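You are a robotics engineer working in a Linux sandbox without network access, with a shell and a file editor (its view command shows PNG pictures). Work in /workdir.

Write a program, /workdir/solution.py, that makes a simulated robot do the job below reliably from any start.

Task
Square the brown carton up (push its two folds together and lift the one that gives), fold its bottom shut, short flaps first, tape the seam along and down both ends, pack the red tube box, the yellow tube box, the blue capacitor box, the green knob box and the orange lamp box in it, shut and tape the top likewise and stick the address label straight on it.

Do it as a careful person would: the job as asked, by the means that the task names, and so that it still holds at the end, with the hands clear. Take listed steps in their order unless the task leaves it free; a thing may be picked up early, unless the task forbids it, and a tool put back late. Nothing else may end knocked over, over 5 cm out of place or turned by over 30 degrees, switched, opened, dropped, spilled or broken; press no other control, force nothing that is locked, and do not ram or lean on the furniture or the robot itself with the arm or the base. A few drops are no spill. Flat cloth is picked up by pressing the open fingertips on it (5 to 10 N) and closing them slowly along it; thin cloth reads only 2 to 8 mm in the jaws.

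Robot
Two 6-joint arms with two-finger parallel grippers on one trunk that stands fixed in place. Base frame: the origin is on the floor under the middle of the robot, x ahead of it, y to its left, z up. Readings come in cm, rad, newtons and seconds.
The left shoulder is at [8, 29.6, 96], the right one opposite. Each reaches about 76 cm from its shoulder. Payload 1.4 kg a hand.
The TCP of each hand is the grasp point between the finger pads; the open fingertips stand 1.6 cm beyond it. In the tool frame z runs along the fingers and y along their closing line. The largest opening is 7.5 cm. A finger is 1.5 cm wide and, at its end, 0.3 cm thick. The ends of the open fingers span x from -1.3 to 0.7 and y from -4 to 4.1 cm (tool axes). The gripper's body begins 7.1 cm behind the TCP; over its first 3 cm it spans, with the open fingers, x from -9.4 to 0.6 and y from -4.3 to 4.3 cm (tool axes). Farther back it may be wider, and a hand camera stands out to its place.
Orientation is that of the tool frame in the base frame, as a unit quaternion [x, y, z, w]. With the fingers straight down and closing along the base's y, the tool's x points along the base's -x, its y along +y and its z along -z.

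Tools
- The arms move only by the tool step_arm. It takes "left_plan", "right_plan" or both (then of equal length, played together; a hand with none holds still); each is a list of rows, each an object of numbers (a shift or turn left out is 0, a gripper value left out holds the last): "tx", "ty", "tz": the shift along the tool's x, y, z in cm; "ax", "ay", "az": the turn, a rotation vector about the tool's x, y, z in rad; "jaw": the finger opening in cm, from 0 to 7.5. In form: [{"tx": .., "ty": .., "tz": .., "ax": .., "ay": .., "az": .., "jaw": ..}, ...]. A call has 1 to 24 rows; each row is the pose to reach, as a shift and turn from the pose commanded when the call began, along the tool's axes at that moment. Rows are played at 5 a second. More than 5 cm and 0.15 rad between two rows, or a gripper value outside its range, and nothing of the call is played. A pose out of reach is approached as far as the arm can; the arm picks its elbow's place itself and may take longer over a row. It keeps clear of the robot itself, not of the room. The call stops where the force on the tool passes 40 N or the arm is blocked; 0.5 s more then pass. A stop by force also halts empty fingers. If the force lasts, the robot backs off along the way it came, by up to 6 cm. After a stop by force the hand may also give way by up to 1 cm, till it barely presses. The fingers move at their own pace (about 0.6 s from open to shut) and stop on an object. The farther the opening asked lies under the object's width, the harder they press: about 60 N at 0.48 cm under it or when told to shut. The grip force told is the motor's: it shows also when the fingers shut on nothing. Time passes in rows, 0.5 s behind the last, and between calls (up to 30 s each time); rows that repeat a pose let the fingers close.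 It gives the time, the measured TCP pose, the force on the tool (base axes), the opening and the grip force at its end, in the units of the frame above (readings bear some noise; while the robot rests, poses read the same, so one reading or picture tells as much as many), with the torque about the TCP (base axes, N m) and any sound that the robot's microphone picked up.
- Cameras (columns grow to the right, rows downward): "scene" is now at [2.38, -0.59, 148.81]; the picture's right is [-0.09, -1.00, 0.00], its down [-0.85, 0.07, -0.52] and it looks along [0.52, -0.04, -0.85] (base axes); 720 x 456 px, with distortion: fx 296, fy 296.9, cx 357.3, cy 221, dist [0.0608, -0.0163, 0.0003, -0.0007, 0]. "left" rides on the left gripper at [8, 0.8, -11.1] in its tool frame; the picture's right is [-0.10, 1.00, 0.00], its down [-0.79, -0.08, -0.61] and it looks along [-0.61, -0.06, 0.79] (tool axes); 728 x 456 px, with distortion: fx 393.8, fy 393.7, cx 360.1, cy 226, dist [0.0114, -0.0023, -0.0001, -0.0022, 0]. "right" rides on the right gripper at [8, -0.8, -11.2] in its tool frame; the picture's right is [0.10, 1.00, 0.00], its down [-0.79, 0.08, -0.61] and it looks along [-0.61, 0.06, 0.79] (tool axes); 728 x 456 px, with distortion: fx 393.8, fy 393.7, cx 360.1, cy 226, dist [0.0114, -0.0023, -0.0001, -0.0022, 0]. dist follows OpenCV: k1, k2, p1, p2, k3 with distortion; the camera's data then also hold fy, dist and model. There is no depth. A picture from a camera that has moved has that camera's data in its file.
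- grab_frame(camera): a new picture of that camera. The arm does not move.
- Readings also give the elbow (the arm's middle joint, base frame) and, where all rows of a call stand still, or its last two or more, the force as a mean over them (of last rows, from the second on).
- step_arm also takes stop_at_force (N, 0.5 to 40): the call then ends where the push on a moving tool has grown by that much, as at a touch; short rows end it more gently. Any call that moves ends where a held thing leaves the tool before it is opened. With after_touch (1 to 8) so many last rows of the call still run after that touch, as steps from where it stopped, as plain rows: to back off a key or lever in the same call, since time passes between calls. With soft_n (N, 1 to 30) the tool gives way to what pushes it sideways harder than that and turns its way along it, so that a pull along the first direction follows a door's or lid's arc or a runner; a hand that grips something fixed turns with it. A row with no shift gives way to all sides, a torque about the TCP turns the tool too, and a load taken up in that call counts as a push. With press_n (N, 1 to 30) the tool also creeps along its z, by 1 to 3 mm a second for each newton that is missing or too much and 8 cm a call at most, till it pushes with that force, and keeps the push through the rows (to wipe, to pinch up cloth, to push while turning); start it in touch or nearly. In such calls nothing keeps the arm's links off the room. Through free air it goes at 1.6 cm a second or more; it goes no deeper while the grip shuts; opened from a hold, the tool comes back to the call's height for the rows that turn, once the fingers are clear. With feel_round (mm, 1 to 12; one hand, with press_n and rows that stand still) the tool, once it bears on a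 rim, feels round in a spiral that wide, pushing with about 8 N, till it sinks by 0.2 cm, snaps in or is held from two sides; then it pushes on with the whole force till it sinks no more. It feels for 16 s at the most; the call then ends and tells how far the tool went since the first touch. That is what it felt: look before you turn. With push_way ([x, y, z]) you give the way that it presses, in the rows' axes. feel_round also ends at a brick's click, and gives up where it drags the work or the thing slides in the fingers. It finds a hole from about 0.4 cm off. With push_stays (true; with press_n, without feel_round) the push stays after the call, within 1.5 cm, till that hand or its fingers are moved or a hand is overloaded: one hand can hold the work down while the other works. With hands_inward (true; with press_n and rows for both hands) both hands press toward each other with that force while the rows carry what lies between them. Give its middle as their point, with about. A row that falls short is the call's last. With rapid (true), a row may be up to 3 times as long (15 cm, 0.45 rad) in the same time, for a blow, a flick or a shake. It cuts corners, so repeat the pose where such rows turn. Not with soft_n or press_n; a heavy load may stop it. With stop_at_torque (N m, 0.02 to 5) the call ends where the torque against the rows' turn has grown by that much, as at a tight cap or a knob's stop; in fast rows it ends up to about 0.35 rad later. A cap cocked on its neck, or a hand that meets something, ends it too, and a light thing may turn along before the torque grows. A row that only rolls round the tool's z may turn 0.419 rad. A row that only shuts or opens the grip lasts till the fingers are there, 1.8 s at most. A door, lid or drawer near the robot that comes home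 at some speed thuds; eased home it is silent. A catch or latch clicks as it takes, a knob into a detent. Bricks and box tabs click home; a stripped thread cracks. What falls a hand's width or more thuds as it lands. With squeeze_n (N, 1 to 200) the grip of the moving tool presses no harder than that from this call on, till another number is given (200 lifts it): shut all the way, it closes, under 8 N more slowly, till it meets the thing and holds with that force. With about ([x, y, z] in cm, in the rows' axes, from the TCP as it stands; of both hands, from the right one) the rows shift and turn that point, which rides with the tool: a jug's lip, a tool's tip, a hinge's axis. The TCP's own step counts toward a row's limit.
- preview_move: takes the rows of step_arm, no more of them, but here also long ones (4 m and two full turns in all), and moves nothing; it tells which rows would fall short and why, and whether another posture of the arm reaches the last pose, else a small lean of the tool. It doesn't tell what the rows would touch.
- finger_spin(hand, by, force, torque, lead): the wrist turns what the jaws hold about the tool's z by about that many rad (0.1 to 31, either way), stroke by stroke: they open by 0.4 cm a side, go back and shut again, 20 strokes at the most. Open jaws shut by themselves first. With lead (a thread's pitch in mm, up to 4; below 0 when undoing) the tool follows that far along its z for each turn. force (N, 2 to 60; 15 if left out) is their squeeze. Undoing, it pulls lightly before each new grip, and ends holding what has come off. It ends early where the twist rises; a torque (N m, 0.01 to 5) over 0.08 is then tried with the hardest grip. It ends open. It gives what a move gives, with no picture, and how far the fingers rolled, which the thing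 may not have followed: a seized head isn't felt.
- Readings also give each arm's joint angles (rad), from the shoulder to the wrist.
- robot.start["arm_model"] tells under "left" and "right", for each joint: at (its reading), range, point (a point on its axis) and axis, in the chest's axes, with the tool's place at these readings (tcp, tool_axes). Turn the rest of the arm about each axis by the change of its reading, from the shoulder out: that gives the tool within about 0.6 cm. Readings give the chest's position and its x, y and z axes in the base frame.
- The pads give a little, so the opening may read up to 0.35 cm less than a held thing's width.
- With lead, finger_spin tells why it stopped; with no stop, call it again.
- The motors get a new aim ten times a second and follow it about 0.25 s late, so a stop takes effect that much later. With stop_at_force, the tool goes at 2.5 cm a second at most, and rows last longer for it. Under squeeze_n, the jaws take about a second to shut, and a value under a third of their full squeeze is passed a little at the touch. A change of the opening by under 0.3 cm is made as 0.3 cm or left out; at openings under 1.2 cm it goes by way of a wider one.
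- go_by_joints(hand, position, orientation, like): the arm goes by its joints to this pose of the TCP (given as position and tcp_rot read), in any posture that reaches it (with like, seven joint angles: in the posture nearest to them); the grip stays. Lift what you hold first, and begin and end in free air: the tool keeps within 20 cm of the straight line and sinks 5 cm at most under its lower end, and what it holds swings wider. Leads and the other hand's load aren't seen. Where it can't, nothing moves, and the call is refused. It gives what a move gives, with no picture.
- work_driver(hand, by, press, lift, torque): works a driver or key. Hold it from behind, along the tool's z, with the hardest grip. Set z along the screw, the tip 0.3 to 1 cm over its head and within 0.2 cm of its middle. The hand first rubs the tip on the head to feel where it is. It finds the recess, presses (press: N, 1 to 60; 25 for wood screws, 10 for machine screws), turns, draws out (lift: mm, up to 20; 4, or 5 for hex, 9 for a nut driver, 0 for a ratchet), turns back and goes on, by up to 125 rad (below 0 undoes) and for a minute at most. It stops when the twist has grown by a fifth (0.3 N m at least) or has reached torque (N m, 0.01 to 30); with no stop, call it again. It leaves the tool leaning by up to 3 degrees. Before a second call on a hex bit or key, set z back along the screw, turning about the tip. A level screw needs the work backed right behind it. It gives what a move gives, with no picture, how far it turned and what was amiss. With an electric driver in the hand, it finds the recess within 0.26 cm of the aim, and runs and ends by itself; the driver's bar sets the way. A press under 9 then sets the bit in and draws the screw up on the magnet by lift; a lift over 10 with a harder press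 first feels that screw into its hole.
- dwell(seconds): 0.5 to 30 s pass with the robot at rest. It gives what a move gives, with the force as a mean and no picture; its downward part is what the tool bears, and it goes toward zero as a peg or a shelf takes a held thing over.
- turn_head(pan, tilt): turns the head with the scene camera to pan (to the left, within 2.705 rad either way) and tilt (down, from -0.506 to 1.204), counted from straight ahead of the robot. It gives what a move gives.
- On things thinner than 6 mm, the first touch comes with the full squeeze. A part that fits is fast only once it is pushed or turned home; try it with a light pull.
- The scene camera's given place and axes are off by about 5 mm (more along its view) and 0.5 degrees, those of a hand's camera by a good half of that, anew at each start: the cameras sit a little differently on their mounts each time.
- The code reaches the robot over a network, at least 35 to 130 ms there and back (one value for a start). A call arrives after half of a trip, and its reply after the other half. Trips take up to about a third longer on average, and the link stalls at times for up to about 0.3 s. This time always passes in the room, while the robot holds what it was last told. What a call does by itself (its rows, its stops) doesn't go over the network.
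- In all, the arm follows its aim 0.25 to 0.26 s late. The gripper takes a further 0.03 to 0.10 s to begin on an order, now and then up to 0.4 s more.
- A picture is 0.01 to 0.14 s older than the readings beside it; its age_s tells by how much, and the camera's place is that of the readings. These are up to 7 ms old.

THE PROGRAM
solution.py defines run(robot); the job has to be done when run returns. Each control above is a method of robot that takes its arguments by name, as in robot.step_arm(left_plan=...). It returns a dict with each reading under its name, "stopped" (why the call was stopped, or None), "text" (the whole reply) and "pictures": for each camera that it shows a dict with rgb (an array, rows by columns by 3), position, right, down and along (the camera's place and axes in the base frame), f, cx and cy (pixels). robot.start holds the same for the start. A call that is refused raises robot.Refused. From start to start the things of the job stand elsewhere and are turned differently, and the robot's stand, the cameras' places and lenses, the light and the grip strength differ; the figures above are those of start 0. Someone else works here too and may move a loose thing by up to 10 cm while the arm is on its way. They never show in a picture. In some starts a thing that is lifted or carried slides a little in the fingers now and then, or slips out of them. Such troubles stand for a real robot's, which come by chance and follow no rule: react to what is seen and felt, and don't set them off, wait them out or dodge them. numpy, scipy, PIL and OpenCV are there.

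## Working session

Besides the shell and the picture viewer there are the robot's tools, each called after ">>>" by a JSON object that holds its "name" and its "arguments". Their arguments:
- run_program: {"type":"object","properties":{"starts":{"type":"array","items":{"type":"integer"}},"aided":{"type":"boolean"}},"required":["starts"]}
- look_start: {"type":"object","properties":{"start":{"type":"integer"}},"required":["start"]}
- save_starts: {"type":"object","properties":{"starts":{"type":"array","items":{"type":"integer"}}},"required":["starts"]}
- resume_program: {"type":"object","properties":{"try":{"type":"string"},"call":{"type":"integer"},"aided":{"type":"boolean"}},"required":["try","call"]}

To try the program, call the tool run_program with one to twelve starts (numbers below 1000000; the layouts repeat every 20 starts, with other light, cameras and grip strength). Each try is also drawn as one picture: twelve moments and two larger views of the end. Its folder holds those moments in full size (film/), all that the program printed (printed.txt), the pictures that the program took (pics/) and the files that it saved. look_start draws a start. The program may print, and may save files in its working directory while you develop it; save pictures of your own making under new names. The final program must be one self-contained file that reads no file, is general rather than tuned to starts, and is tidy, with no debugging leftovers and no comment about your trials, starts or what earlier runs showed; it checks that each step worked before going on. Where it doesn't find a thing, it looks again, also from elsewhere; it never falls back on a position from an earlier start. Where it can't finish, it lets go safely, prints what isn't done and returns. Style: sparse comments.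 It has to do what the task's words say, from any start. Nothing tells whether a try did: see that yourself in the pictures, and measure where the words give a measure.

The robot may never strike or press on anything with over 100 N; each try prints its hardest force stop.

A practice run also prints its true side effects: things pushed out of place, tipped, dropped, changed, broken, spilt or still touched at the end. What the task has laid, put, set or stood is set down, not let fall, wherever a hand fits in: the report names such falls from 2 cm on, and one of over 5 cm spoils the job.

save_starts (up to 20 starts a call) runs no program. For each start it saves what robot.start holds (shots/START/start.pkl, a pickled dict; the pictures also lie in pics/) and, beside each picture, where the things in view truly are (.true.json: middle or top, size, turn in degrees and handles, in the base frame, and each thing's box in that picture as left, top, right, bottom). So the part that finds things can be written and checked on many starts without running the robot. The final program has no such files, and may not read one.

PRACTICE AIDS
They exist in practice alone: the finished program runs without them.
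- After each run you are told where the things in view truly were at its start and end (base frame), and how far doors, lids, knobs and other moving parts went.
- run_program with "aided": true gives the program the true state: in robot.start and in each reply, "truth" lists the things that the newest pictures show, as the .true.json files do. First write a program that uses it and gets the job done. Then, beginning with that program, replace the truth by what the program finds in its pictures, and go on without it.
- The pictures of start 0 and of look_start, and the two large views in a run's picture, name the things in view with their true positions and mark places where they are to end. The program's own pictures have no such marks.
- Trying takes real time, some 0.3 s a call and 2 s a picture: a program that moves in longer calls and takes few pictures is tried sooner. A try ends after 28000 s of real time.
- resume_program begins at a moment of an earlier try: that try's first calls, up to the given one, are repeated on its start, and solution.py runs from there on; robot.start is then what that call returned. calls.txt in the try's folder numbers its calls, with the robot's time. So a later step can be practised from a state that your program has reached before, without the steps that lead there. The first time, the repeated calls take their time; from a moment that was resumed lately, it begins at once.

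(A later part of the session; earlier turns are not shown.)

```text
truly, at the start (base frame, cm): brown carton middle [44.1, 3.9, 74.2], turned -89.0 degrees; red tube box middle [44.9, 25.2, 76.0], turned -99.0 degrees; brown carton inside top [39.6, 3.8, 82.8], turned -89.0 degrees; yellow tube box middle [37.7, 38.9, 76.0], turned -160.0 degrees; blue capacitor box middle [48.9, 35.4, 75.5], turned -172.0 degrees; green knob box middle [60.5, 25.9, 75.6], turned -89.0 degrees; orange lamp box middle [44.5, -36.5, 75.5], turned 166.0 degrees; address label middle [69.3, 27.9, 81.5], turned -92.0 degrees; brown carton back bottom flap middle [35.1, -13.4, 75.2], turned to 0.0 degrees (shut 90.0, open 0.0); brown carton front bottom flap middle [34.7, 3.6, 74.2], turned to 0.0 degrees (shut 90.0, open 0.0); brown carton left bottom flap middle [35.0, 7.2, 74.9], turned to 0.0 degrees (shut 90.0, open 0.0); brown carton back wall middle [44.5, -13.1, 75.2], turned to 178.0 degrees (shut 90.0, open 0.0); brown carton left wall middle [44.0, 7.4, 74.9], turned to 2.0 degrees (shut 90.0, open 0.0); brown carton back top flap middle [53.9, -12.9, 75.2], turned to 0.0 degrees (shut 90.0, open 0.0); brown carton front top flap middle [53.5, 4.1, 74.2], turned to 0.0 degrees (shut 90.0, open 0.0); brown carton left top flap middle [53.0, 7.6, 74.9], turned to 0.0 degrees (shut 90.0, open 0.0)
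truly, at the end (base frame, cm): brown carton middle [49.0, 0.4, 79.2], turned -73.0 degrees; green knob box middle [35.9, 3.2, 80.3], turned 16.0 degrees; address label middle [37.1, -3.4, 84.5], turned -163.0 degrees; brown carton right top flap middle [42.9, -10.0, 83.9], turned to 89.9 degrees (shut 90.0, open 0.0); brown carton right wall middle [44.3, -14.1, 79.2], turned to 87.8 degrees (shut 90.0, open 0.0); brown carton back top flap middle [36.7, -4.0, 84.3], turned to 90.2 degrees (shut 90.0, open 0.0); brown carton front top flap middle [44.9, -0.9, 84.3], turned to 90.1 degrees (shut 90.0, open 0.0); brown carton back wall middle [32.6, -5.2, 79.2], turned to 92.2 degrees (shut 90.0, open 0.0); brown carton left top flap middle [38.7, 5.2, 83.9], turned to 89.9 degrees (shut 90.0, open 0.0); red tape gun middle [53.4, -38.7, 76.9], turned 10.0 degrees
truly, parts that move: brown carton back bottom flap turns from 90 (shut) to 0 (open) degrees: 0 at the start, 0 to 90.3 on the way, 90 at the end; brown carton front bottom flap turns from 90 (shut) to 0 (open) degrees: 0 at the start, 0 to 90.3 on the way, 90.2 at the end; brown carton left bottom flap turns from 90 (shut) to 0 (open) degrees: 0 at the start, 0 to 119.1 on the way, 89.7 at the end; brown carton back wall turns from 90 (shut) to 0 (open) degrees: 178 at the start, 45 to 178 on the way, 92.2 at the end; brown carton left wall turns from 90 (shut) to 0 (open) degrees: 2 at the start, 2 to 135 on the way, 87.8 at the end; brown carton back top flap turns from 90 (shut) to 0 (open) degrees: 0 at the start, -0.3 to 90.3 on the way, 90.2 at the end; brown carton front top flap turns from 90 (shut) to 0 (open) degrees: 0 at the start, -0.6 to 90.3 on the way, 90.1 at the end; brown carton left top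 flap turns from 90 (shut) to 0 (open) degrees: 0 at the start, 0 to 101.8 on the way, 89.9 at the end
Done.

start 414: the program ran to its end; ended at 2257 s after 890 calls; force stops 0; side effects: none; picture: runs/086_start414/film.png
truly, at the start (base frame, cm): brown carton middle [44.0, -5.7, 74.2], turned -90.0 degrees; red tube box middle [32.7, 13.3, 76.0], turned -71.0 degrees; brown carton inside top [39.5, -5.7, 82.8], turned -90.0 degrees; yellow tube box middle [33.9, 22.8, 76.0], turned -108.0 degrees; blue capacitor box middle [54.8, 12.5, 75.5], turned -1.0 degrees; green knob box middle [48.7, 29.9, 75.6], turned -57.0 degrees; orange lamp box middle [33.5, -41.7, 75.5], turned -170.0 degrees; address label middle [63.5, 15.8, 81.5], turned -90.0 degrees; brown carton left bottom flap middle [35.0, -2.2, 74.9], turned to 0.0 degrees (shut 90.0, open 0.0); brown carton front bottom flap middle [34.6, -5.7, 74.2], turned to 0.0 degrees (shut 90.0, open 0.0); brown carton left wall middle [44.0, -2.2, 74.9], turned to 2.0 degrees (shut 90.0, open 0.0); brown carton back bottom flap middle [34.6, -22.7, 75.2], turned to 0.0 degrees (shut 90.0, open 0.0); brown carton left top flap middle [53.0, -2.2, 74.9], turned to 0.0 degrees (shut 90.0, open 0.0); brown carton back wall middle [44.0, -22.7, 75.2], turned to 178.0 degrees (shut 90.0, open 0.0); brown carton front top flap middle [53.4, -5.7, 74.2], turned to 0.0 degrees (shut 90.0, open 0.0); roll of packing paper middle [69.0, 33.8, 89.0], turned -90.0 degrees
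truly, at the end (base frame, cm): green knob box middle [38.8, -7.1, 80.3], turned 16.0 degrees; address label middle [39.2, -12.1, 84.5], turned -165.0 degrees; brown carton right top flap middle [45.3, -18.9, 83.9], turned to 89.9 degrees (shut 90.0, open 0.0); brown carton back top flap middle [39.3, -12.6, 84.3], turned to 90.2 degrees (shut 90.0, open 0.0); brown carton front top flap middle [47.5, -9.8, 84.3], turned to 90.1 degrees (shut 90.0, open 0.0); brown carton back wall middle [35.1, -13.7, 79.2], turned to 92.2 degrees (shut 90.0, open 0.0); brown carton left top flap middle [41.5, -3.6, 83.9], turned to 89.9 degrees (shut 90.0, open 0.0)
truly, parts that move: brown carton left bottom flap turns from 90 (shut) to 0 (open) degrees: 0 at the start, 0 to 118.6 on the way, 89.7 at the end; brown carton front bottom flap turns from 90 (shut) to 0 (open) degrees: 0 at the start, 0 to 90.3 on the way, 90.2 at the end; brown carton left wall turns from 90 (shut) to 0 (open) degrees: 2 at the start, 2 to 135 on the way, 87.8 at the end; brown carton back bottom flap turns from 90 (shut) to 0 (open) degrees: 0 at the start, 0 to 90.3 on the way, 90 at the end; brown carton left top flap turns from 90 (shut) to 0 (open) degrees: 0 at the start, 0 to 102.8 on the way, 89.9 at the end; brown carton back wall turns from 90 (shut) to 0 (open) degrees: 178 at the start, 45 to 178 on the way, 92.2 at the end; brown carton front top flap turns from 90 (shut) to 0 (open) degrees: 0 at the start, -5.2 to 90.3 on the way, 90.1 at the end; brown carton back top flap turns from 90 (shut) to 0 (open) degrees: 0 at the start, -1.4 to 90.3 on the way, 90.2 at the end
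Done.

start 415: the program ran to its end; ended at 2091 s after 789 calls; force stops 1, the hardest at 81 N; side effects: none; picture: runs/086_start415/film.png
truly, at the start (base frame, cm): brown carton middle [31.9, -5.7, 74.2], turned -96.0 degrees; red tube box middle [28.7, 11.5, 76.0], turned 86.0 degrees; brown carton inside top [27.4, -5.2, 82.8], turned -96.0 degrees; yellow tube box middle [24.4, 23.5, 76.0], turned -107.0 degrees; blue capacitor box middle [51.3, -7.0, 75.5], turned 157.0 degrees; green knob box middle [41.8, 19.9, 75.6], turned -126.0 degrees; orange lamp box middle [26.5, -46.9, 75.5], turned -166.0 degrees; address label middle [53.4, 13.5, 81.5], turned -76.0 degrees; brown carton left wall middle [32.2, -2.2, 74.9], turned to 2.0 degrees (shut 90.0, open 0.0); brown carton back wall middle [30.1, -22.6, 75.2], turned to 178.0 degrees (shut 90.0, open 0.0); brown carton front top flap middle [41.2, -6.7, 74.2], turned to 0.0 degrees (shut 90.0, open 0.0); brown carton left top flap middle [41.2, -3.2, 74.9], turned to 0.0 degrees (shut 90.0, open 0.0); brown carton front bottom flap middle [22.5, -4.7, 74.2], turned to 0.0 degrees (shut 90.0, open 0.0); brown carton left bottom flap middle [23.3, -1.2, 74.9], turned to 0.0 degrees (shut 90.0, open 0.0); brown carton back top flap middle [39.4, -23.6, 75.2], turned to 0.0 degrees (shut 90.0, open 0.0); brown carton back bottom flap middle [20.7, -21.6, 75.2], turned to 0.0 degrees (shut 90.0, open 0.0)
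truly, at the end (base frame, cm): brown carton middle [25.8, -9.4, 79.2], turned 107.0 degrees; yellow tube box middle [36.8, -7.4, 76.6], turned -160.0 degrees; green knob box middle [33.0, -12.4, 80.3], turned -161.0 degrees; address label middle [53.4, 13.5, 81.5], turned -76.0 degrees; brown carton left top flap middle [36.1, -14.1, 84.0], turned to 88.9 degrees (shut 90.0, open 0.0); brown carton front top flap middle [29.0, -8.4, 86.9], turned to 52.3 degrees (shut 90.0, open 0.0); roll of packing paper middle [59.0, 33.8, 89.0], turned -90.0 degrees; brown carton back top flap middle [38.9, -4.7, 86.9], turned to 52.8 degrees (shut 90.0, open 0.0); brown carton left bottom flap middle [36.1, -14.1, 74.5], turned to 89.7 degrees (shut 90.0, open 0.0); brown carton right top flap middle [31.8, 1.0, 84.0], turned to 88.9 degrees (shut 90.0, open 0.0)
truly, parts that move: brown carton left wall turns from 90 (shut) to 0 (open) degrees: 2 at the start, 2 to 135 on the way, 87.7 at the end; brown carton back wall turns from 90 (shut) to 0 (open) degrees: 178 at the start, 45 to 178 on the way, 92.3 at the end; brown carton front top flap turns from 90 (shut) to 0 (open) degrees: 0 at the start, -5.9 to 90.3 on the way, 52.3 at the end; brown carton left top flap turns from 90 (shut) to 0 (open) degrees: 0 at the start, 0 to 102.8 on the way, 88.9 at the end; brown carton front bottom flap turns from 90 (shut) to 0 (open) degrees: 0 at the start, 0 to 90.3 on the way, 90.2 at the end; brown carton left bottom flap turns from 90 (shut) to 0 (open) degrees: 0 at the start, 0 to 116.4 on the way, 89.7 at the end; brown carton back top flap turns from 90 (shut) to 0 (open) degrees: 0 at the start, -2.4 to 90.3 on the way, 52.8 at the end; brown carton back bottom flap turns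 from 90 (shut) to 0 (open) degrees: 0 at the start, 0 to 90.3 on the way, 90 at the end
Trying again: an arm would meet the robot
Trying again: stopped in row 10 (right hand): the force on the tool passed its limit at 81 N (the readings are from after the stop); the commanded pose is now the measured one
Trying again: stopped in row 10 (right hand): the arm was blocked (hand on something outside); the commanded pose is now the measured one
Stopped: stopped in row 10 (right hand): the arm was blocked (hand on something outside); the commanded pose is now the measured one. Not done: shut and tape its top, put the tape gun back, stick the label on.

start 416: the program ran to its end; ended at 2273 s after 871 calls; force stops 0; side effects: none; picture: runs/086_start416/film.png
truly, at the start (base frame, cm): brown carton middle [39.0, 9.3, 74.2], turned -90.0 degrees; red tube box middle [26.3, 29.0, 76.0], turned -93.0 degrees; brown carton inside top [34.5, 9.3, 82.8], turned -90.0 degrees; yellow tube box middle [35.8, 44.0, 76.0], turned -143.0 degrees; blue capacitor box middle [49.3, 29.0, 75.5], turned 168.0 degrees; green knob box middle [25.6, 42.0, 75.6], turned 84.0 degrees; orange lamp box middle [28.5, -26.7, 75.5], turned -170.0 degrees; address label middle [58.5, 30.8, 81.5], turned -90.0 degrees; red tape gun middle [43.4, -33.3, 76.9], turned 10.0 degrees; brown carton left bottom flap middle [30.0, 12.8, 74.9], turned to 0.0 degrees (shut 90.0, open 0.0); brown carton left wall middle [39.0, 12.8, 74.9], turned to 2.0 degrees (shut 90.0, open 0.0); brown carton right bottom flap middle [30.0, -11.2, 74.5], turned to -0.0 degrees (shut 90.0, open 0.0); brown carton front bottom flap middle [29.6, 9.3, 74.2], turned to 0.0 degrees (shut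 90.0, open 0.0); brown carton right wall middle [39.0, -11.2, 74.5], turned to 2.0 degrees (shut 90.0, open 0.0); brown carton left top flap middle [48.0, 12.8, 74.9], turned to 0.0 degrees (shut 90.0, open 0.0); brown carton back bottom flap middle [29.6, -7.7, 75.2], turned to 0.0 degrees (shut 90.0, open 0.0)
truly, at the end (base frame, cm): green knob box middle [37.0, -1.9, 80.2], turned -157.0 degrees; address label middle [36.5, -2.3, 84.6], turned -159.0 degrees; brown carton right top flap middle [43.2, -8.9, 83.9], turned to 89.9 degrees (shut 90.0, open 0.0); red tape gun middle [43.6, -33.6, 76.9], turned 10.0 degrees; brown carton left top flap middle [37.7, 5.8, 83.9], turned to 89.9 degrees (shut 90.0, open 0.0); brown carton back top flap middle [36.4, -3.2, 84.3], turned to 90.2 degrees (shut 90.0, open 0.0); brown carton right wall middle [44.7, -13.0, 79.2], turned to 89.3 degrees (shut 90.0, open 0.0); brown carton left wall middle [36.1, 9.8, 79.2], turned to 89.3 degrees (shut 90.0, open 0.0)
truly, parts that move: brown carton left bottom flap turns from 90 (shut) to 0 (open) degrees: 0 at the start, 0 to 119.6 on the way, 89.7 at the end; brown carton left wall turns from 90 (shut) to 0 (open) degrees: 2 at the start, 2 to 135 on the way, 89.3 at the end; brown carton right bottom flap turns from 90 (shut) to 0 (open) degrees: -0 at the start, -0 to 119.8 on the way, 89.7 at the end; brown carton front bottom flap turns from 90 (shut) to 0 (open) degrees: 0 at the start, -0.1 to 90.3 on the way, 90.1 at the end; brown carton right wall turns from 90 (shut) to 0 (open) degrees: 2 at the start, 2 to 93.2 on the way, 89.3 at the end; brown carton left top flap turns from 90 (shut) to 0 (open) degrees: 0 at the start, 0 to 102.7 on the way, 89.9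 at the end; brown carton back bottom flap turns from 90 (shut) to 0 (open) degrees: 0 at the start, 0 to 90.3 on the way, 90 at the end; brown carton back wall turns from 90 (shut) to 0 (open) degrees: 178 at the start, 45 to 178 on the way, 90.7 at the end
Done.

start 417: the program ran to its end; ended at 2429 s after 925 calls; force stops 0; side effects: none; picture: runs/086_start417/film.png
truly, at the start (base frame, cm): brown carton middle [47.6, -5.8, 74.2], turned -96.0 degrees; red tube box middle [43.7, 16.7, 76.0], turned -96.0 degrees; brown carton inside top [43.1, -5.3, 82.8], turned -96.0 degrees; yellow tube box middle [41.2, 25.8, 76.0], turned 115.0 degrees; blue capacitor box middle [68.1, 2.2, 75.5], turned 126.0 degrees; green knob box middle [57.1, 22.5, 75.6], turned -30.0 degrees; orange lamp box middle [39.5, -40.2, 75.5], turned -154.0 degrees; address label middle [66.6, 14.7, 81.5], turned -78.0 degrees; brown carton front bottom flap middle [38.2, -4.7, 74.2], turned to 0.0 degrees (shut 90.0, open 0.0); brown carton left bottom flap middle [39.0, -1.3, 74.9], turned to 0.0 degrees (shut 90.0, open 0.0); brown carton back bottom flap middle [36.3, -21.6, 75.2], turned to 0.0 degrees (shut 90.0, open 0.0); brown carton left wall middle [47.9, -2.3, 74.9], turned to 2.0 degrees (shut 90.0, open 0.0); brown carton back wall middle [45.7, -22.7, 75.2], turned to 178.0 degrees (shut 90.0, open 0.0); brown carton front top flap middle [56.9, -6.8, 74.2], turned to 0.0 degrees (shut 90.0, open 0.0); brown carton left top flap middle [56.9, -3.3, 74.9], turned to 0.0 degrees (shut 90.0, open 0.0); brown carton back top flap middle [55.0, -23.7, 75.2], turned to 0.0 degrees (shut 90.0, open 0.0)
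truly, at the end (base frame, cm): green knob box middle [40.0, -10.6, 80.3], turned 15.0 degrees; address label middle [40.9, -15.8, 84.5], turned -167.0 degrees; brown carton right top flap middle [46.4, -22.4, 83.9], turned to 89.8 degrees (shut 90.0, open 0.0); brown carton back top flap middle [40.5, -16.1, 84.3], turned to 90.1 degrees (shut 90.0, open 0.0); brown carton front top flap middle [48.8, -13.4, 84.3], turned to 90.1 degrees (shut 90.0, open 0.0); brown carton right wall middle [47.6, -26.6, 79.2], turned to 87.8 degrees (shut 90.0, open 0.0); brown carton back wall middle [36.3, -17.2, 79.2], turned to 92.2 degrees (shut 90.0, open 0.0); brown carton left top flap middle [42.8, -7.1, 83.9], turned to 89.8 degrees (shut 90.0, open 0.0)
truly, parts that move: brown carton front bottom flap turns from 90 (shut) to 0 (open) degrees: 0 at the start, -0.4 to 90.3 on the way, 90.1 at the end; brown carton left bottom flap turns from 90 (shut) to 0 (open) degrees: 0 at the start, 0 to 118.2 on the way, 89.7 at the end; brown carton back bottom flap turns from 90 (shut) to 0 (open) degrees: 0 at the start, 0 to 90.3 on the way, 90 at the end; brown carton left wall turns from 90 (shut) to 0 (open) degrees: 2 at the start, 2 to 135 on the way, 87.8 at the end; brown carton back wall turns from 90 (shut) to 0 (open) degrees: 178 at the start, 45 to 178 on the way, 92.2 at the end; brown carton front top flap turns from 90 (shut) to 0 (open) degrees: 0 at the start, -4.9 to 90.3 on the way, 90.1 at the end; brown carton left top flap turns from 90 (shut) to 0 (open) degrees: 0 at the start, -0.3 to 99.1 on the way, 89.8 at the end; brown carton back top flap turns from 90 (shut) to 0 (open) degrees: 0 at the start, -0.8 to 90.3 on the way, 90.1 at the end
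Trying again: the blue box is not where it seemed to be
Done.
```

```bash
cd /workdir; for s in 401 415; do echo "== $s"; ls runs/086_start$s/pics | grep png | sort -n | sed 's/.png//; s/_scene/s/; s/_left/L/; s/_right/R/' | tr '\n' ' ' | cut -c250-; echo; done
t(){ awk '{d=$2-p; p=$2; if($1>=a&&$1<=b) printf "%s:%.1f%s ",$1,d,($4=="grab_frame"?"G":$4=="dwell"?"D":$4=="step_arm"?"":$4)}' a=$2 b=$3 runs/086_start$1/calls.txt; echo; echo; }
t 401 590 740; t 415 640 790
```

```text
== 401
 536L 557L 567s 570L 581s 584L 591s 603L 626R 647s 660s 673s 710s 722s 723s 758s 764R 774R 805R 815R 846R 856R 886R 897R 927R 938R 

== 415
 530s 534L 556L 581R 605L 630R 651s 664s 677s 688s 723s 736s 747s 762s 775s 786s 801s 814s 825s 

590:1.8 591:1.5 592:0.7 593:1.4 594:1.8 595:2.0 596:5.4 597:1.8 598:0.1G 599:4.2 600:5.4 601:1.4 602:3.3 603:5.5 604:1.5 605:5.4 606:0.8 607:12.6D 608:2.9 609:5.7 610:5.3 611:0.1G 612:5.6 613:1.2 614:1.1 615:5.4 616:1.6 617:1.2 618:5.4 619:2.4 620:5.6 621:1.0 622:5.4 623:2.9 624:0.1G 625:4.3 626:5.4 627:2.3 628:4.4 629:5.4 630:1.6 631:2.0 632:2.6 633:2.4 634:1.1 635:2.3 636:1.5 637:1.2 638:2.8 639:2.4 640:1.2 641:5.3 642:1.0 643:2.0 644:1.2 645:1.8 646:5.4 647:5.4 648:2.0 649:1.0 650:1.2 651:2.2 652:1.6 653:2.4 654:1.4 655:1.8 656:5.4 657:3.5 658:5.4 659:1.0 660:0.1G 661:6.0 662:1.0 663:1.2 664:5.4 665:1.8 666:1.1 667:5.5 668:1.9 669:5.4 670:5.4 671:3.0 672:0.1G 673:0.7G 674:5.0 675:5.6 676:2.4 677:4.2 678:5.4 679:2.0 680:1.9 681:2.6 682:2.6 683:1.2 684:2.2 685:1.6 686:1.1 687:2.8 688:2.4 689:5.4 690:0.8 691:2.0 692:1.2 693:1.7 694:5.8 695:5.3 696:5.5 697:2.0 698:1.4 699:1.2 700:2.2 701:1.5 702:2.4 703:1.6 704:2.2 705:5.4 706:1.4 707:0.0G 708:1.7 709:5.4 710:5.5 711:1.3 712:1.0 713:0.1G 714:2.0 715:0.7 716:0.8 717:1.6 718:1.0 719:2.2 720:5.5 721:5.4 722:4.1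 723:0.1G 724:2.0 725:1.7 726:0.8 727:0.8 728:4.5 729:5.2 730:0.8 731:2.5D 732:1.6 733:1.8 734:5.8 735:5.4 736:4.0 737:1.8 738:0.7 739:0.8 740:1.4 

640:4.4 641:5.5 642:2.7 643:4.2 644:5.3 645:1.2 646:2.0 647:2.5 648:2.4 649:1.2 650:2.2 651:1.5 652:1.2 653:2.7 654:2.4 655:5.4 656:2.0 657:1.2 658:1.7 659:5.6 660:5.4 661:5.3 662:1.6 663:1.3 664:1.2 665:2.1 666:1.6 667:2.2 668:1.5 669:1.8 670:5.4 671:3.6 672:5.4 673:0.1G 674:5.9 675:1.4 676:1.1 677:5.4 678:2.4 679:1.1 680:5.5 681:1.3 682:5.4 683:1.3 684:5.4 685:3.0 686:0.0G 687:6.0 688:1.3 689:5.4 690:2.1 691:5.4 692:1.8 693:5.4 694:1.5 695:5.3 696:3.8 697:0.0G 698:4.8 699:5.4 700:2.5 701:4.2 702:5.4 703:1.1 704:2.0 705:2.9 706:1.5 707:1.6 708:5.3 709:1.0 710:5.3 711:1.8 712:0.0G 713:6.1 714:1.3 715:1.2 716:5.3 717:2.6 718:1.2 719:5.5 720:1.2 721:5.3 722:1.4 723:5.4 724:2.9 725:0.0G 726:6.1 727:1.3 728:5.4 729:2.2 730:5.3 731:1.8 732:5.4 733:1.3 734:5.4 735:3.7 736:0.1G 737:5.0 738:5.3 739:2.6 740:4.1 741:5.4 742:1.1 743:2.0 744:3.1 745:1.5 746:1.5 747:5.4 748:1.0 749:5.3 750:1.8 751:0.0G 752:6.0 753:1.4 754:1.1 755:5.4 756:2.2 757:1.1 758:5.6 759:1.3 760:5.4 761:1.3 762:5.4 763:3.0 764:0.0G 765:6.0 766:1.5 767:5.4 768:2.1 769:5.5 770:1.7 771:5.4 772:1.3 773:5.4 774:3.8 775:0.0G 776:4.8 777:5.4 778:2.6 779:4.2 780:5.3 781:1.2 782:2.1 783:3.2 784:1.3 785:1.4 786:5.3 787:1.0 788:5.4 789:1.7 
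```

```bash
cd /workdir && cmp solution.py old/final_086.py && echo same && cat tmp/ver.py && ls runs | tail -15
```

```text
same
import glob,os,sys,json,cv2,numpy as np
run=sys.argv[1]; rows=[]; rows2=[]
def crop(f,P,w,h,k):
    p=json.load(open(f[:-3]+'json')); im=cv2.imread(f)
    d=np.array(P)-p['position']; z=d@p['along']
    u,v=int(p['cx']+p['f']*(d@p['right'])/z),int(p['cy']+p['f']*(d@p['down'])/z)
    im=np.pad(im,((200,200),(200,200),(0,0)))[v+200-h//2:v+200+h//2,u+200-w//2:u+200+w//2]
    return cv2.resize(im,None,fx=k,fy=k,interpolation=cv2.INTER_CUBIC)
def gam(im): return (255*(im/255.)**0.75).astype(np.uint8)
for d in sorted(glob.glob(f'runs/{run}_start*')):
    P=sorted((int(os.path.basename(f).split('_')[0]),os.path.basename(f).split('_')[1][:-4],f) for f in glob.glob(d+'/pics/*.png'))
    ends=[k for k in range(2,len(P)-1) if P[k][1]=='right' and P[k-1][1]=='right' and P[k-2][1]=='right' and P[k+1][1]=='scene' and P[k+1][0]-P[k][0]<6 and P[k][0]>200]
    print(d[-3:],[P[k][0] for k in ends])
    ims=[gam(cv2.resize(cv2.imread(P[k][2])[0:330,110:620],None,fx=0.5,fy=0.5,interpolation=cv2.INTER_AREA)) for k in ends[:4]]
    cv2.putText(ims[0],d[-3:],(4,18),0,0.6,(255,255,255),2); rows.append(np.hstack(ims+[ims[0]*0]*(4-len(ims))))
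    last=max(k for k in range(ends[1],ends[2]) if P[k][1]!='scene' and k<ends[2]-2)
    ims=[crop(P[ends[1]+1][2],(40,-3,90),200,170,1),crop(P[last+1][2],(40,-1,86),200,170,1),crop(P[-1][2],(42,-8,82),200,170,1)]
    ims=[gam(i) for i in ims]; cv2.putText(ims[0],d[-3:],(4,18),0,0.6,(255,255,255),2); rows2.append(np.hstack(ims))
rows+=[rows[0]*0]*(len(rows)%2); rows2+=[rows2[0]*0]*(len(rows2)%2)
h=len(rows)//2
cv2.imwrite('tmp/v1.png',np.hstack([np.vstack(rows[:h]),np.vstack(rows[h:])]))
cv2.imwrite('tmp/v2.png',cv2.resize(np.hstack([np.vstack(rows2[:h]),np.vstack(rows2[h:])]),None,fx=1.4,fy=1.4,interpolation=cv2.INTER_CUBIC))
084_start318
084_start319
085_start309
086_start401
086_start403
086_start404
086_start406
086_start408
086_start409
086_start410
086_start411
086_start414
086_start415
086_start416
086_start417
```

```bash
cd /workdir && wc -l src/*.py && cat src/d_job.py | sed -n 1,480p
```

```text
  124 src/a_geom.py
  300 src/b_arm.py
  413 src/c_sight.py
 1040 src/d_job.py
   14 src/e_run.py
 1891 total


# ---------------------------------------------------------------- the job

EMPTY = 1.5
FLOOR = 0.8
LANES = -2.6, 3
PACKING_TILTS, ALL_TILTS = (25, 15), (25, 15, 0, 35, 45, -10)
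ROLLER, GUN_WEIGHT = vec(10.7, -6.1, 0), vec(-0.8, -1, 0)
GUN_BALLS = np.array([[0, 0, 0, 5.6], [6.7, -4.8, 0, 2.8], [10.2, -5.4, 0, 3]] + [[x, -2.8, 0, 1.8] for x in (-17.5, -14.5, -11.5)])
TAPING_GRIP = vec(-7.7, -2.8, -0.4), ry(-15) @ rz(180) @ DOWN
TURNING_GRIP = vec(-9.3, -2.8, -0.3), ry(-20) @ DOWN
FLANK = vec(-3.5, 0, -1.5)
LABEL_GRIP = tip(vec(-3.7, 0, 0), ry(-65) @ rz(-90) @ DOWN)
LABEL_PLACE = -3.8
BULK = {'gun': {'gun': cuboid([-18.8, 5], [-5, 5], [-2.9, 3.1]), 'roller': cuboid([4, 11.8], [-7.4, -2.5], [-2.9, 3.1])},
        'label': {'label': cuboid([-5.7, 5.7], [-3.8, 3.8], [-0.3, 0.3]), 'feeder': cuboid([-2.7, 12.6], [-5.3, 5.3], [-7.5, 1.5])},
        'paper': {f'paper {k}': cuboid([-a, a], [-b, b], [0, 30]) for k, (a, b) in enumerate(((6.2, 2.6), (4.9, 4.9), (2.6, 6.2)))},
        **{name: {name: cuboid(*zip(-size / 2, size / 2))} for name, size in BOXES.items()}}


def standoff(pose):
    """Where a hand sees what it would take at this pose."""
    return compose(pose, (vec(3.5, 0, -9), np.eye(3)))


def approach(pose):
    return [standoff(pose), raised(pose, 3.5), pose]


class Job:
    def __init__(self, body, sight):
        self.body, self.sight = body, sight
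        self.left, self.right = self.arms = body.arms
        self.room, self.poses = body.room, sight.poses
        self.unpacked, self.intrusions, self.berths = list(BOXES), {}, {}
        self.carton = self.bench = self.edges = self.gun_home = self.gun_spot = self.roller = None

    # ---- getting about

    def rate(self, arm, way, without=()):
        """How well a list of poses is within reach and clear of the room: 1.2 at best, bad below 0."""
        solved = [arm.solve(*pose) for pose in way]
        reach = np.degrees(min(room for _, room in solved)) / 8
        return reach - 100 if reach < 0.3 else min(1.2, reach, *map(self.body.gauge(arm, without), [q for q, _ in solved]))

    def best(self, arm, options, way, without=()):
        """The option whose way rates best, the earlier of equals."""
        most, choice = -np.inf, None
        for k, option in enumerate(options):
            if most < 1.2 - 0.005 * k and (rating := self.rate(arm, way(option), without) - 0.005 * k) > most:
                most, choice = rating, option
        return choice

    def rest(self, *arms):
        for arm in arms or self.arms:
            if not arm.busy:
                self.body.travel(arm, HOME)

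    def recover(self):
        """Lifts the hands, sets down what they carry and takes them out of the way; a hand on the seam stays."""
        lost = [name for name in map(self.loss, self.arms) if name]
        for arm in self.arms:
            if arm.busy:
                self.hold()
            elif np.abs(arm.goal - HOME).max() > 0.2:
                with suppress(Failed):
                    self.body.shift(arm, 8 * unit(2 * Z - arm.target[1][:, 2]))
                self.body.realign(arm)
        for arm in self.arms:
            if arm.cargo:
                self.lay_gun(self.gun_spot) if arm.cargo[0] == 'gun' else self.set_down(arm, [self.stage()])
        self.rest()
        for name in lost:
            if self.sight.spot(name, [self.sight.shoot()]):
                self.note(name)

    def loss(self, arm):
        """Shuts a carrying hand again; names its load if that is gone."""
        if arm.cargo:
            name = arm.cargo[0]
            self.body.jaws({arm: 0})
            self.body.wait(2)
            if arm.width < EMPTY:
                self.drop_cargo(arm)
                self.note(name)
                return name

    def regroup(self):
        """Whether the hands could be cleared."""
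        for _ in range(3):
            try:
                self.recover()
                return True
            except (Failed, self.body.robot.Refused) as trouble:
                print(f'Cannot clear the hands yet: {trouble}')
        return False

    def give_up(self):
        self.left.busy = False
        self.regroup()

    def drop_cargo(self, arm):
        arm.cargo, arm.weight, arm.held = None, None, arm.held[:0]

    def tried(self, action, *args):
        """Whether an action went through; if not, the hands are made ready for another go."""
        try:
            action(*args)
            return True
        except Failed as trouble:
            print(f'Trying again: {trouble}')
            if not self.regroup():
                raise
            if not self.left.busy:
                with suppress(Failed):
                    self.look()
            return False

    def attempt(self, action, *args):
        if not any(self.tried(action, *args) for _ in range(3)):
            action(*args)

    # ---- knowing the room

    def note(self, name, pose=None):
        """Keeps a thing's pose, also as an obstacle."""
        pose = self.poses[name] = pose or self.poses[name]
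        if name == 'label':
            pose = self.poses[name] = pose[0], rz(wrap(heading(pose[1]), 180))
        self.room.update({part: around(pose, corners) for part, corners in BULK[name].items()})
        return pose

    def place(self, carton):
        self.carton, self.room['carton'] = carton, carton.block
        self.poses['carton'], self.sight.shapes['carton'] = carton.base, carton.shape

    def survey(self):
        body, room = self.body, self.room
        unknown = {'far': block(98, 0, 0, 50, 80, 31), 'low': block(50, 0, 0, 50, 80, 12), 'wall': block(0, 94, 0, 100, 50, 90)}
        room.update(unknown)
        body.note(body.robot.turn_head(pan=0, tilt=0.98))
        self.rest()
        views = self.sight.calibrate()
        for name in THINGS:
            if not (self.sight.spot(name, views) or self.sight.spot(name, self.sight.sweep())):
                raise Failed(f'the {name} is nowhere to be seen')
        del room['far'], room['low']
        x, y, _ = self.poses['table'][0]
        self.edges = x - TABLE_HALF[0], y + TABLE_HALF[1], y - TABLE_HALF[1]
        room['wall'] = block(0, self.edges[1] + 50, 0, 100, 50, 90)
        room['card'] = *compose(self.poses['card'], (vec(7.7, 0, 13.3), ry(30))), vec(0.8, 21.4, 15.4)
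        for name in ('gun', 'paper', 'label', *BOXES):
            self.note(name)
        self.place(self.sight.flat_carton(views))
        self.bench = max(product(np.arange(41, 33, -1.0), np.arange(0, -6, -1.0)), key=self.bench_merit)

    def bench_merit(self, spot):
        x, y = spot
        wrist = np.linalg.norm(self.poses['paper'][0][:2] - (x + 9.3, y + 34.7)) - 10
        return min(self.leeway(block(x, y, 0, 14, 12.6)), wrist, x - self.edges[0] - 9, 1.5) + 0.05 * x + 0.15 * y

    @property
    def aslant(self):
        """The carton's place and yaw at which the wrists can do the long flaps and the label."""
        return max(self.bench[0] - 1.5, 37), min(self.bench[1], -3), 19

    def leeway(self, zone):
        """Distance of a zone from the things that have to stay where they are."""
        P, R, _ = self.room['card']
        card = P - 10 * R[:, 2], R, vec(0.8, 21.4, 5.4)
        return min(apart(zone, other) for other in (card, self.room['label'], self.room['feeder'], self.room['paper 1']))

    def search(self, name):
        self.rest()
        if not self.sight.spot(name, self.sight.sweep()):
            raise Failed(f'the {name} is nowhere to be seen')
        return self.note(name)

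    def look(self):
        """Measures the carton, with the hands out of the way."""
        self.rest()
        view = self.sight.shoot()
        guesses, fits = [self.carton], []
        if self.carton.stance == 'flat' and self.carton.angle > 2:
            guesses = [replace(self.carton, angle=angle) for angle in range(3, 106, 4)]
        for reach, swing in ((5, 20), (14, 60), (26, 30)):
            fits += [self.sight.carton(view, guess, reach, swing) for guess in guesses]
            carton, score = max(fits, key=lambda fit: fit[1])
            if score > 0.65:
                break
        if score < 0.42:
            raise Failed(f'the carton is not {self.carton.stance} as it should be')
        self.place(carton)
        self.catch_up(view)
        return view

    def catch_up(self, view):
        """Notes the boxes that someone has moved."""
        for name in (name for name in self.unpacked if name in self.room):
            pose, score = self.sight.measure(name, view, 12)
            if score > 0.6 and np.linalg.norm(pose[0] - self.poses[name][0]) > 1.5:
                self.note(name, pose)

    def shows(self, view, carton):
        """Whether a view shows this state of the carton rather than the one last noted."""
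        found, score = self.sight.carton(view, carton)
        if not carton.flaps:
            return view.taped(found.seam, range(-8, 9, 2)).mean() > 0.5
        return score > self.sight.carton(view, self.carton)[1]

    def reach_for(self, arm, name, grips, opening):
        """Looks at a thing from close by and brings the open hand round it; gives the grip taken."""
        body, without = self.body, ['table', *BULK[name]]
        for _ in range(5):
            before = self.poses[name]
            grip = self.best(arm, grips, lambda g: approach(compose(before, g)), without)
            if body.gauge(arm, without)(arm.joints(*compose(before, grip))) < -2:
                raise Failed(f'there is no room to take the {name}')
            body.travel(arm, standoff(compose(before, grip)), jaw=7)
            if not self.sight.spot(name, [self.sight.shoot(arm)], 12):
                self.search(name)
                continue
            P, R = self.poses[name]
            pose = self.note(name, (P, before[1] @ rz(wrap(heading(R) - heading(before[1]), 360 if name == 'gun' else 180))))
            if np.linalg.norm(P - before[0]) < 2 and pose[1][:, 0] @ before[1][:, 0] > 0.98:
                break
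        else:
            raise Failed(f'the {name} is not where it seemed to be')
        pose = compose(pose, grip)
        body.move(arm, raised(pose, 3.5), speed=1.5, jaws={arm: opening})
        body.settle(arm)
        body.move(arm, pose, speed=0.8)
        if arm.pose()[0][2] > pose[0][2] + 2.1:
            raise Failed(f'a finger has come down on the {name}')
        return grip

    def stroke(self, ways, force):
        """Sets closed fingertips down on something and draws it along lists of poses."""
        body = self.body
        for arm, way in ways.items():
            body.travel(arm, raised(way[0], 4), jaw=0)
        body.glide({arm: raised(way[0], 1.5) for arm, way in ways.items()}, speed=1)
        body.settle(*ways)
        body.glide({arm: way[0] for arm, way in ways.items()}, speed=0.6)
        body.press({arm: -force * Z for arm in ways})
        rows = [[(b, force * (0.5 * unit(b[0] - a[0] + 1e-6) - Z)) for a, b in zip(way, way[1:])] for way in ways.values()]
        body.track([dict(zip(ways, row)) for row in zip(*rows)])
        body.press({arm: 0 * Z for arm in ways}, 4)
        body.glide({arm: raised(way[-1], 5) for arm, way in ways.items()})

    # ---- squaring up

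    def flat_way(self, goal):
        """The flat carton's way to a goal: it turns about its middle before, while or after it shifts."""
        start, middle = self.carton, sum(FOLDS) / 2 * Y
        ends = [placed(carton.base, middle) for carton in (start, goal)]
        n = 4 + int(np.linalg.norm(ends[1] - ends[0]) + abs(goal.yaw - start.yaw) / 3)
        ways = []
        for shifting, turning in (((0, 1), (0, 1)), ((0, 0.35), (0.25, 1)), ((0.5, 1), (0, 0.5))):
            ways.append([])
            for share in np.linspace(0, 1, n):
                yaw = np.interp(share, turning, (start.yaw, goal.yaw))
                x, y, _ = ends[0] + (ends[1] - ends[0]) * np.interp(share, shifting, (0, 1)) - rz(yaw) @ middle
                ways[-1].append(Carton('flat', x, y, yaw))
        return max(ways, key=lambda way: sum(min(self.leeway(carton.block), 1.5) for carton in way))

    def lay_out(self):
        """Clears the bench and draws the flat carton onto it."""
        x, y = min(self.bench[0], 38), self.bench[1]
        while x > 32.5 and self.leeway(block(x, y + 4, 0, 13.6, 16.3)) < 0.7:
            x -= 0.5
        goal = replace(self.carton, x=x, y=y, yaw=0)
        for _ in range(4):
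            way = self.flat_way(goal)
            self.make_room([carton.block for carton in way[len(way) // 4::3] + [goal]] + [block(x, y - 31, 0, 7, 9)])
            self.look()
            cm, degrees, nearest = (2, 5.5, 31) if self.carton.angle < 5 else (4, 10, 28)
            if self.carton.near(goal, cm, degrees) and all(placed(self.carton.base, fold * Y)[0] > nearest for fold in FOLDS):
                return self.fetch_far_boxes()
            way = self.flat_way(goal)

            def poses(arm, point):
                points = [placed(carton.base, vec(*point, 1.1)) for carton in way]
                return [tip(P, rz(np.degrees(np.arctan2(*(P - arm.base)[1::-1]))) @ ry(-6) @ DOWN) for P in points]
            ways = {}
            for arm in self.arms:
                points = [(a, sum(FOLDS) / 2 - arm.sign * b) for b in (17, 14, 11, 8, 5) for a in (0, -10, 10)]
                ways[arm] = poses(arm, self.best(arm, points, lambda point: poses(arm, point)[::2], ['carton', 'table']))
            self.stroke(ways, 8)
            self.place(goal)
            self.look()
        raise Failed('the flat carton does not slide')

    def push_folds(self, height, force):
        """Pushes the two folds together, lifts the right one and bends the corners past square, so that they stay."""
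        body, left, right, c = self.body, self.left, self.right, self.carton
        (a, b), W, opening = FOLDS, rz(c.yaw), 2 * height - 0.6

        def stop(y, z, fy=0, fz=0, lean=35):
            return compose(c.base, tip(vec(0, y, z), rx(-lean) @ ry(-10) @ DOWN)), W @ vec(0, fy, fz)

        def backstop(angle, lean):
            """The left hand gives way to the leaning wall, but keeps the carton from sliding off."""
            back = max(0, 10.5 * np.sin(np.radians(angle - 58 - lean)) / np.sin(np.radians(angle)))
            return stop(a + back, low, min(0, back - 2), -4, lean)

        def corner(angle, fy=0, fz=0, dy=0, dz=0):
            """The upper finger at the right fold: first its edge, then its face, leaning over the corner."""
            tilt, lean, beyond = (np.interp(angle, [12, 45, 90, 135], values)
                                  for values in ([30, -8, -28, -33], [10, 15, 25, 33], [0, 1.5, 2.2, 2.2]))
            G = rx(tilt) @ ry(-lean) @ DOWN
            point = vec(0, a - FOLDS[0] + b + 17 + dy, level + dz) - 17 * rx(-angle) @ Y
            return compose(c.base, (point - G @ vec(0, opening / 2 + 0.3 + 0.2 * beyond, TIP - beyond), G)), W @ vec(0, fy, fz)

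        def both(angle, force, **shift):
            _, fy, fz = force * unit(24 * Y + 17 * rx(-angle) @ Y)
            return {left: stop(a, low, -0.8 * fy, -5), right: corner(angle, fy, fz, **shift)}

        def span():
            P, R = right.pose()
            return np.linalg.norm(left.tip - P - R @ vec(0, opening / 2, TIP))
        # The fold gives only to a push at the height of its crease: the lower fingertip on the table sets that.
        flat, level = c.angle < 6, height - 0.6
        angle = 2 if flat else c.angle
        body.travel(left, stop(a + 0.9, 4)[0], jaw=0)
        body.travel(right, corner(angle, dy=-0.7 if flat else -2, dz=3.8 * flat)[0], jaw=opening)
        body.jaws({right: opening})
        body.settle(left, right)
        body.track([{left: stop(a + 0.9, h + 0.2), right: corner(angle, dy=-0.7, dz=h * flat)} for h in steps(3.8, 0, 6)])
        body.press({left: -6 * Z, right: -2.5 * flat * Z}, 4)
        _, a, low = placed(inverse(c.base), left.tip) - 0.25 * Y
        gap = a - FOLDS[0] + 0.7
        body.track([{left: stop(a + 0.25, low, -4 * s, -6), right: corner(angle, 6 * s * flat, -2.5 * flat, dy=gap * (s - 1))}
                    for s in steps(0, 1, 8)])
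        a += 0.25
        if flat:
            before = span()
            body.track([both(x, 8) for x in steps(2, 9, 5)] + [both(9, f) for f in steps(8, force, 6)]
                       + [both(x, np.interp(x, [14, 28], [force, 7])) for x in steps(9, 30, 14)])
            if span() > before - 0.6:
                body.track([both(x, 3) for x in steps(30, 3, 10)])
                body.glide({left: stop(a + 2, 3)[0], right: corner(2, dy=-2, dz=3)[0]}, speed=0.6)
                return print('Trying again: the fold does not give')
            angle = 30
        self.place(replace(c, angle=90))
        body.track([both(x, np.interp(x - angle, [0, 15], [7 if flat else 2, 6]))
                    for x in steps(angle, 88, 3 + int(88 - angle) // 3)])
        lean = self.best(left, (50, 43, 35), lambda lean: [backstop(x, lean)[0] for x in (88, 125, 138)], ['carton', 'table'])
        body.track([{left: backstop(88, 35 + (lean - 35) * s), right: corner(88, 4, -10 * s)} for s in steps(0, 1, 6)])
        body.track([{left: backstop(x, lean),
                     right: corner(x, np.interp(x, [88, 112], [4, 0]), -np.interp(x, [88, 112, 138], [10, 8, 6]))}
                    for x in steps(88, 138, 22)])
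        body.wait(10)
        body.track([{right: corner(x, 0, -np.interp(x, [85, 138], [0, 4]), dz=np.interp(x, [65, 90], [2, 0]))}
                    for x in steps(138, 65, 24)])
        body.press({left: 0 * Z}, 2)
        body.glide({arm: (arm.target[0] + W @ vec(0, -3 * arm.sign, 5), arm.target[1]) for arm in self.arms}, speed=0.8)

    def square_up(self):
        for height, force in ((0.95, 18), (1.1, 21), (0.85, 24), (1.2, 24), (1, 26)):
            self.attempt(self.lay_out)
            self.tried(self.push_folds, height, force)
            self.look()
            if self.carton.angle > 68:
                return self.place(replace(self.carton, stance='lying', flaps=4))
        raise Failed('the carton does not square up')

    # ---- moving the carton

    def flank(self, arm, cartons, depth, leans=(45, 35)):
        """How an open hand leans against its end of the carton."""
        options = [ry(pitch) @ rx(arm.sign * lean) @ rz(roll) @ DOWN for roll in (-90, 90) for lean in leans for pitch in (0, -8)]
        return self.best(arm, options, lambda R: [c.at(vec(0, -arm.sign * (LONG + 3), depth), R) for c in cartons], ['carton'])

    def slide(self, goal):
        """Takes the carton between both open hands and slides it."""
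        body, start = self.body, self.carton
        depth = -7 if start.stance == 'inverted' else -2.5
        grips = {arm: self.flank(arm, (start, goal), depth) for arm in self.arms}

        def hands(carton, gap, force=0, up=0):
            return {arm: carton.push(vec(0, -arm.sign * (LONG + 0.2 + gap), depth + up), R, arm.sign * force * Y)
                    for arm, R in grips.items()}
        for arm, (pose, _) in hands(start, 4, up=4).items():
            body.travel(arm, pose, jaw=6)
        n = 3 + int(np.linalg.norm(goal.middle - start.middle) + abs(goal.yaw - start.yaw) / 3)
        body.track([hands(start, g, up=max(0, 2 * g - 4)) for g in steps(4, 0, 8)] + [hands(start, 0, f) for f in steps(0, 8, 4)]
                   + [hands(start.toward(goal, s), 0, 8) for s in steps(0, 1, n)]
                   + [hands(goal, 0, f) for f in steps(8, 0, 4)] + [hands(goal, g, up=g) for g in steps(0, 4, 5)])
        self.place(goal)
        self.look()

    def bring(self, x, y, yaw, cm, degrees):
        goal = replace(self.carton, x=x, y=y, yaw=yaw)
        for share in (1, 1.5):
            if not self.carton.near(goal, cm, degrees):
                self.slide(self.carton.toward(goal, share))
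        if not self.carton.near(goal, cm + 2, degrees + 5):
            raise Failed('the carton does not slide')

    def spin(self, by):
        """One clockwise stroke with a fingertip at each of two opposite corners."""
        body, start = self.body, self.carton
        normal = wrap(start.yaw + 65, 90) - 65
        wall, half = (SHORT, LONG) if abs(wrap(normal - start.yaw, 180)) < 45 else (LONG, SHORT)
        by = min(by, normal + 118)
        drift = vec(self.aslant[0] + 1, self.bench[1]) - start.middle[:2]
        drift *= min(1, by / 25 / max(np.linalg.norm(drift), 0.1))
        goal = replace(start, x=start.x + drift[0], y=start.y + drift[1], yaw=start.yaw - by)

        def pose(arm, R, share, gap=0, up=0):
            frame = start.toward(goal, share).frame[0], rz(normal - by * share)
            return compose(frame, tip(vec(arm.sign * (wall + 0.7 + gap), -arm.sign * (half - 3.2), up - 2.5), R))
        options = {self.right: ((105, 45, 0), (105, 35, 0), (105, 25, 0), (90, 20, 0)),
                   self.left: ((45, 45, 0), (60, 40, 0), (30, 50, -30), (45, 40, 30), (45, 30, 0), (45, 30, -30), (45, 20, 0))}
        grips = {arm: self.best(arm, [rz(a) @ ry(-b) @ rz(c) @ DOWN for a, b, c in turns],
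                                lambda R: [pose(arm, R, s, 2.5 * (s in (0, 1))) for s in np.linspace(0, 1, 7)], ['carton'])
                 for arm, turns in options.items()}

        def hands(*args):
            return {arm: (pose(arm, R, *args), None) for arm, R in grips.items()}
        for arm, (P, _) in hands(0, 2.5, 5).items():
            body.travel(arm, P, jaw=0)
        body.track([hands(0, 2.5, z) for z in steps(5, 0, 4)] + [hands(0, g) for g in steps(2.5, 0, 4)]
                   + [hands(s) for s in steps(0, 1, 2 + int(by / 3.5))]
                   + [hands(1, g) for g in steps(0, 2, 3)] + [hands(1, 2, z) for z in steps(0, 5, 4)])
        self.place(goal)
        self.look()

    def turn_round(self, yaw):
        """Half a turn on the table; the carton's frame is then turned back, to about this yaw."""
        for _ in range(7):
            if self.carton.yaw + 180 < yaw + 12:
                return self.place(replace(self.carton, yaw=self.carton.yaw + 180))
            self.tried(self.spin, self.carton.yaw + 183 - yaw)
        raise Failed('the carton does not turn')

    def tumble(self, stance, flaps, pitch, grip):
        """Lifts the carton between both hands at grip (ahead of, above its middle) and rolls it by pitch."""
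        self.make_room()
        body, start, goal = self.body, self.carton, Carton(stance, *self.bench, 0, flaps)
        ends = (start.middle + rz(start.yaw) @ vec(grip[0], 0, grip[1]), goal.middle + ry(pitch) @ vec(grip[0], 0, grip[1]))
        high = max(ends[0][2], ends[1][2]) + (4.5 if 'inverted' in (start.stance, stance) else 4)

        def hands(way, share, gap=0, force=0, z=None, weight=0):
            carton = start.toward(goal, way)
            W = rz(carton.yaw)
            point = carton.middle + W @ ry(pitch * share) @ vec(grip[0], 0, grip[1])
            point[2] = (ends[int(share)][2] if z is None else z) + max(0, 2 * gap - 3)
            return {arm: (tip(point - arm.sign * (LONG + 0.2 + gap) * W[:, 1],
                              W @ ry(middle + pitch * (share - 0.5)) @ rx(arm.sign * (78 - 2 * gap)) @ rz(-arm.sign * 90) @ DOWN),
                          arm.sign * force * W[:, 1] + weight * Z) for arm in self.arms}

        def carried(s):
            return hands(np.interp(s, [0.04, 0.3], [0, 1]), np.interp(s, [0.12, 0.88], [0, 1]), 0, 10, weight=1.3,
                         z=np.interp(s, [0, 0.28, 0.72, 1], [ends[0][2], high, high, ends[1][2] + 1]))
        merits, gauges = {}, {arm: body.gauge(arm, ['carton', 'table']) for arm in self.arms}
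        for middle in range(-42, -13, 4):
            frames = [hands(0, 0, 3.5), *map(carried, np.linspace(0, 1, 9)), hands(1, 1, 2)]
            solved = [(arm, *arm.solve(*pose)) for frame in frames for arm, (pose, _) in frame.items()]
            merits[middle] = sum(min(room - 0.15, 0) + 0.1 * min(gauges[arm](q) - 0.5, 0) for arm, q, room in solved)
        middle = max(merits, key=lambda m: merits[m] - 1e-4 * abs(m + 30))
        for arm, (pose, _) in hands(0, 0, 3.5).items():
            body.travel(arm, pose, jaw=4)
        body.track([hands(0, 0, g) for g in steps(3.5, 0, 10)] + [hands(0, 0, 0, f) for f in steps(0, 10, 6)])
        floor = ends[1][2] - 0.3
        body.track([carried(s) for s in steps(0, 1, 38)] + [hands(1, 1, 0, 10, floor + u, u) for u in steps(1.3, 0, 5)])
        body.track([hands(1, 1, 0, f, floor) for f in steps(10, 0, 5)] + [hands(1, 1, g) for g in steps(0, 3.5, 7)])
        self.place(goal)
        if self.shows(self.look(), start):
            self.place(start)
            self.look()
            raise Failed('the carton has not turned over')

    def turn_bottom_up(self):
        self.attempt(self.tumble, 'inverted', 4, 90, (0, 0))

    def stand_upright(self):
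        self.attempt(self.bring, *self.bench, 0, 3, 6)
```

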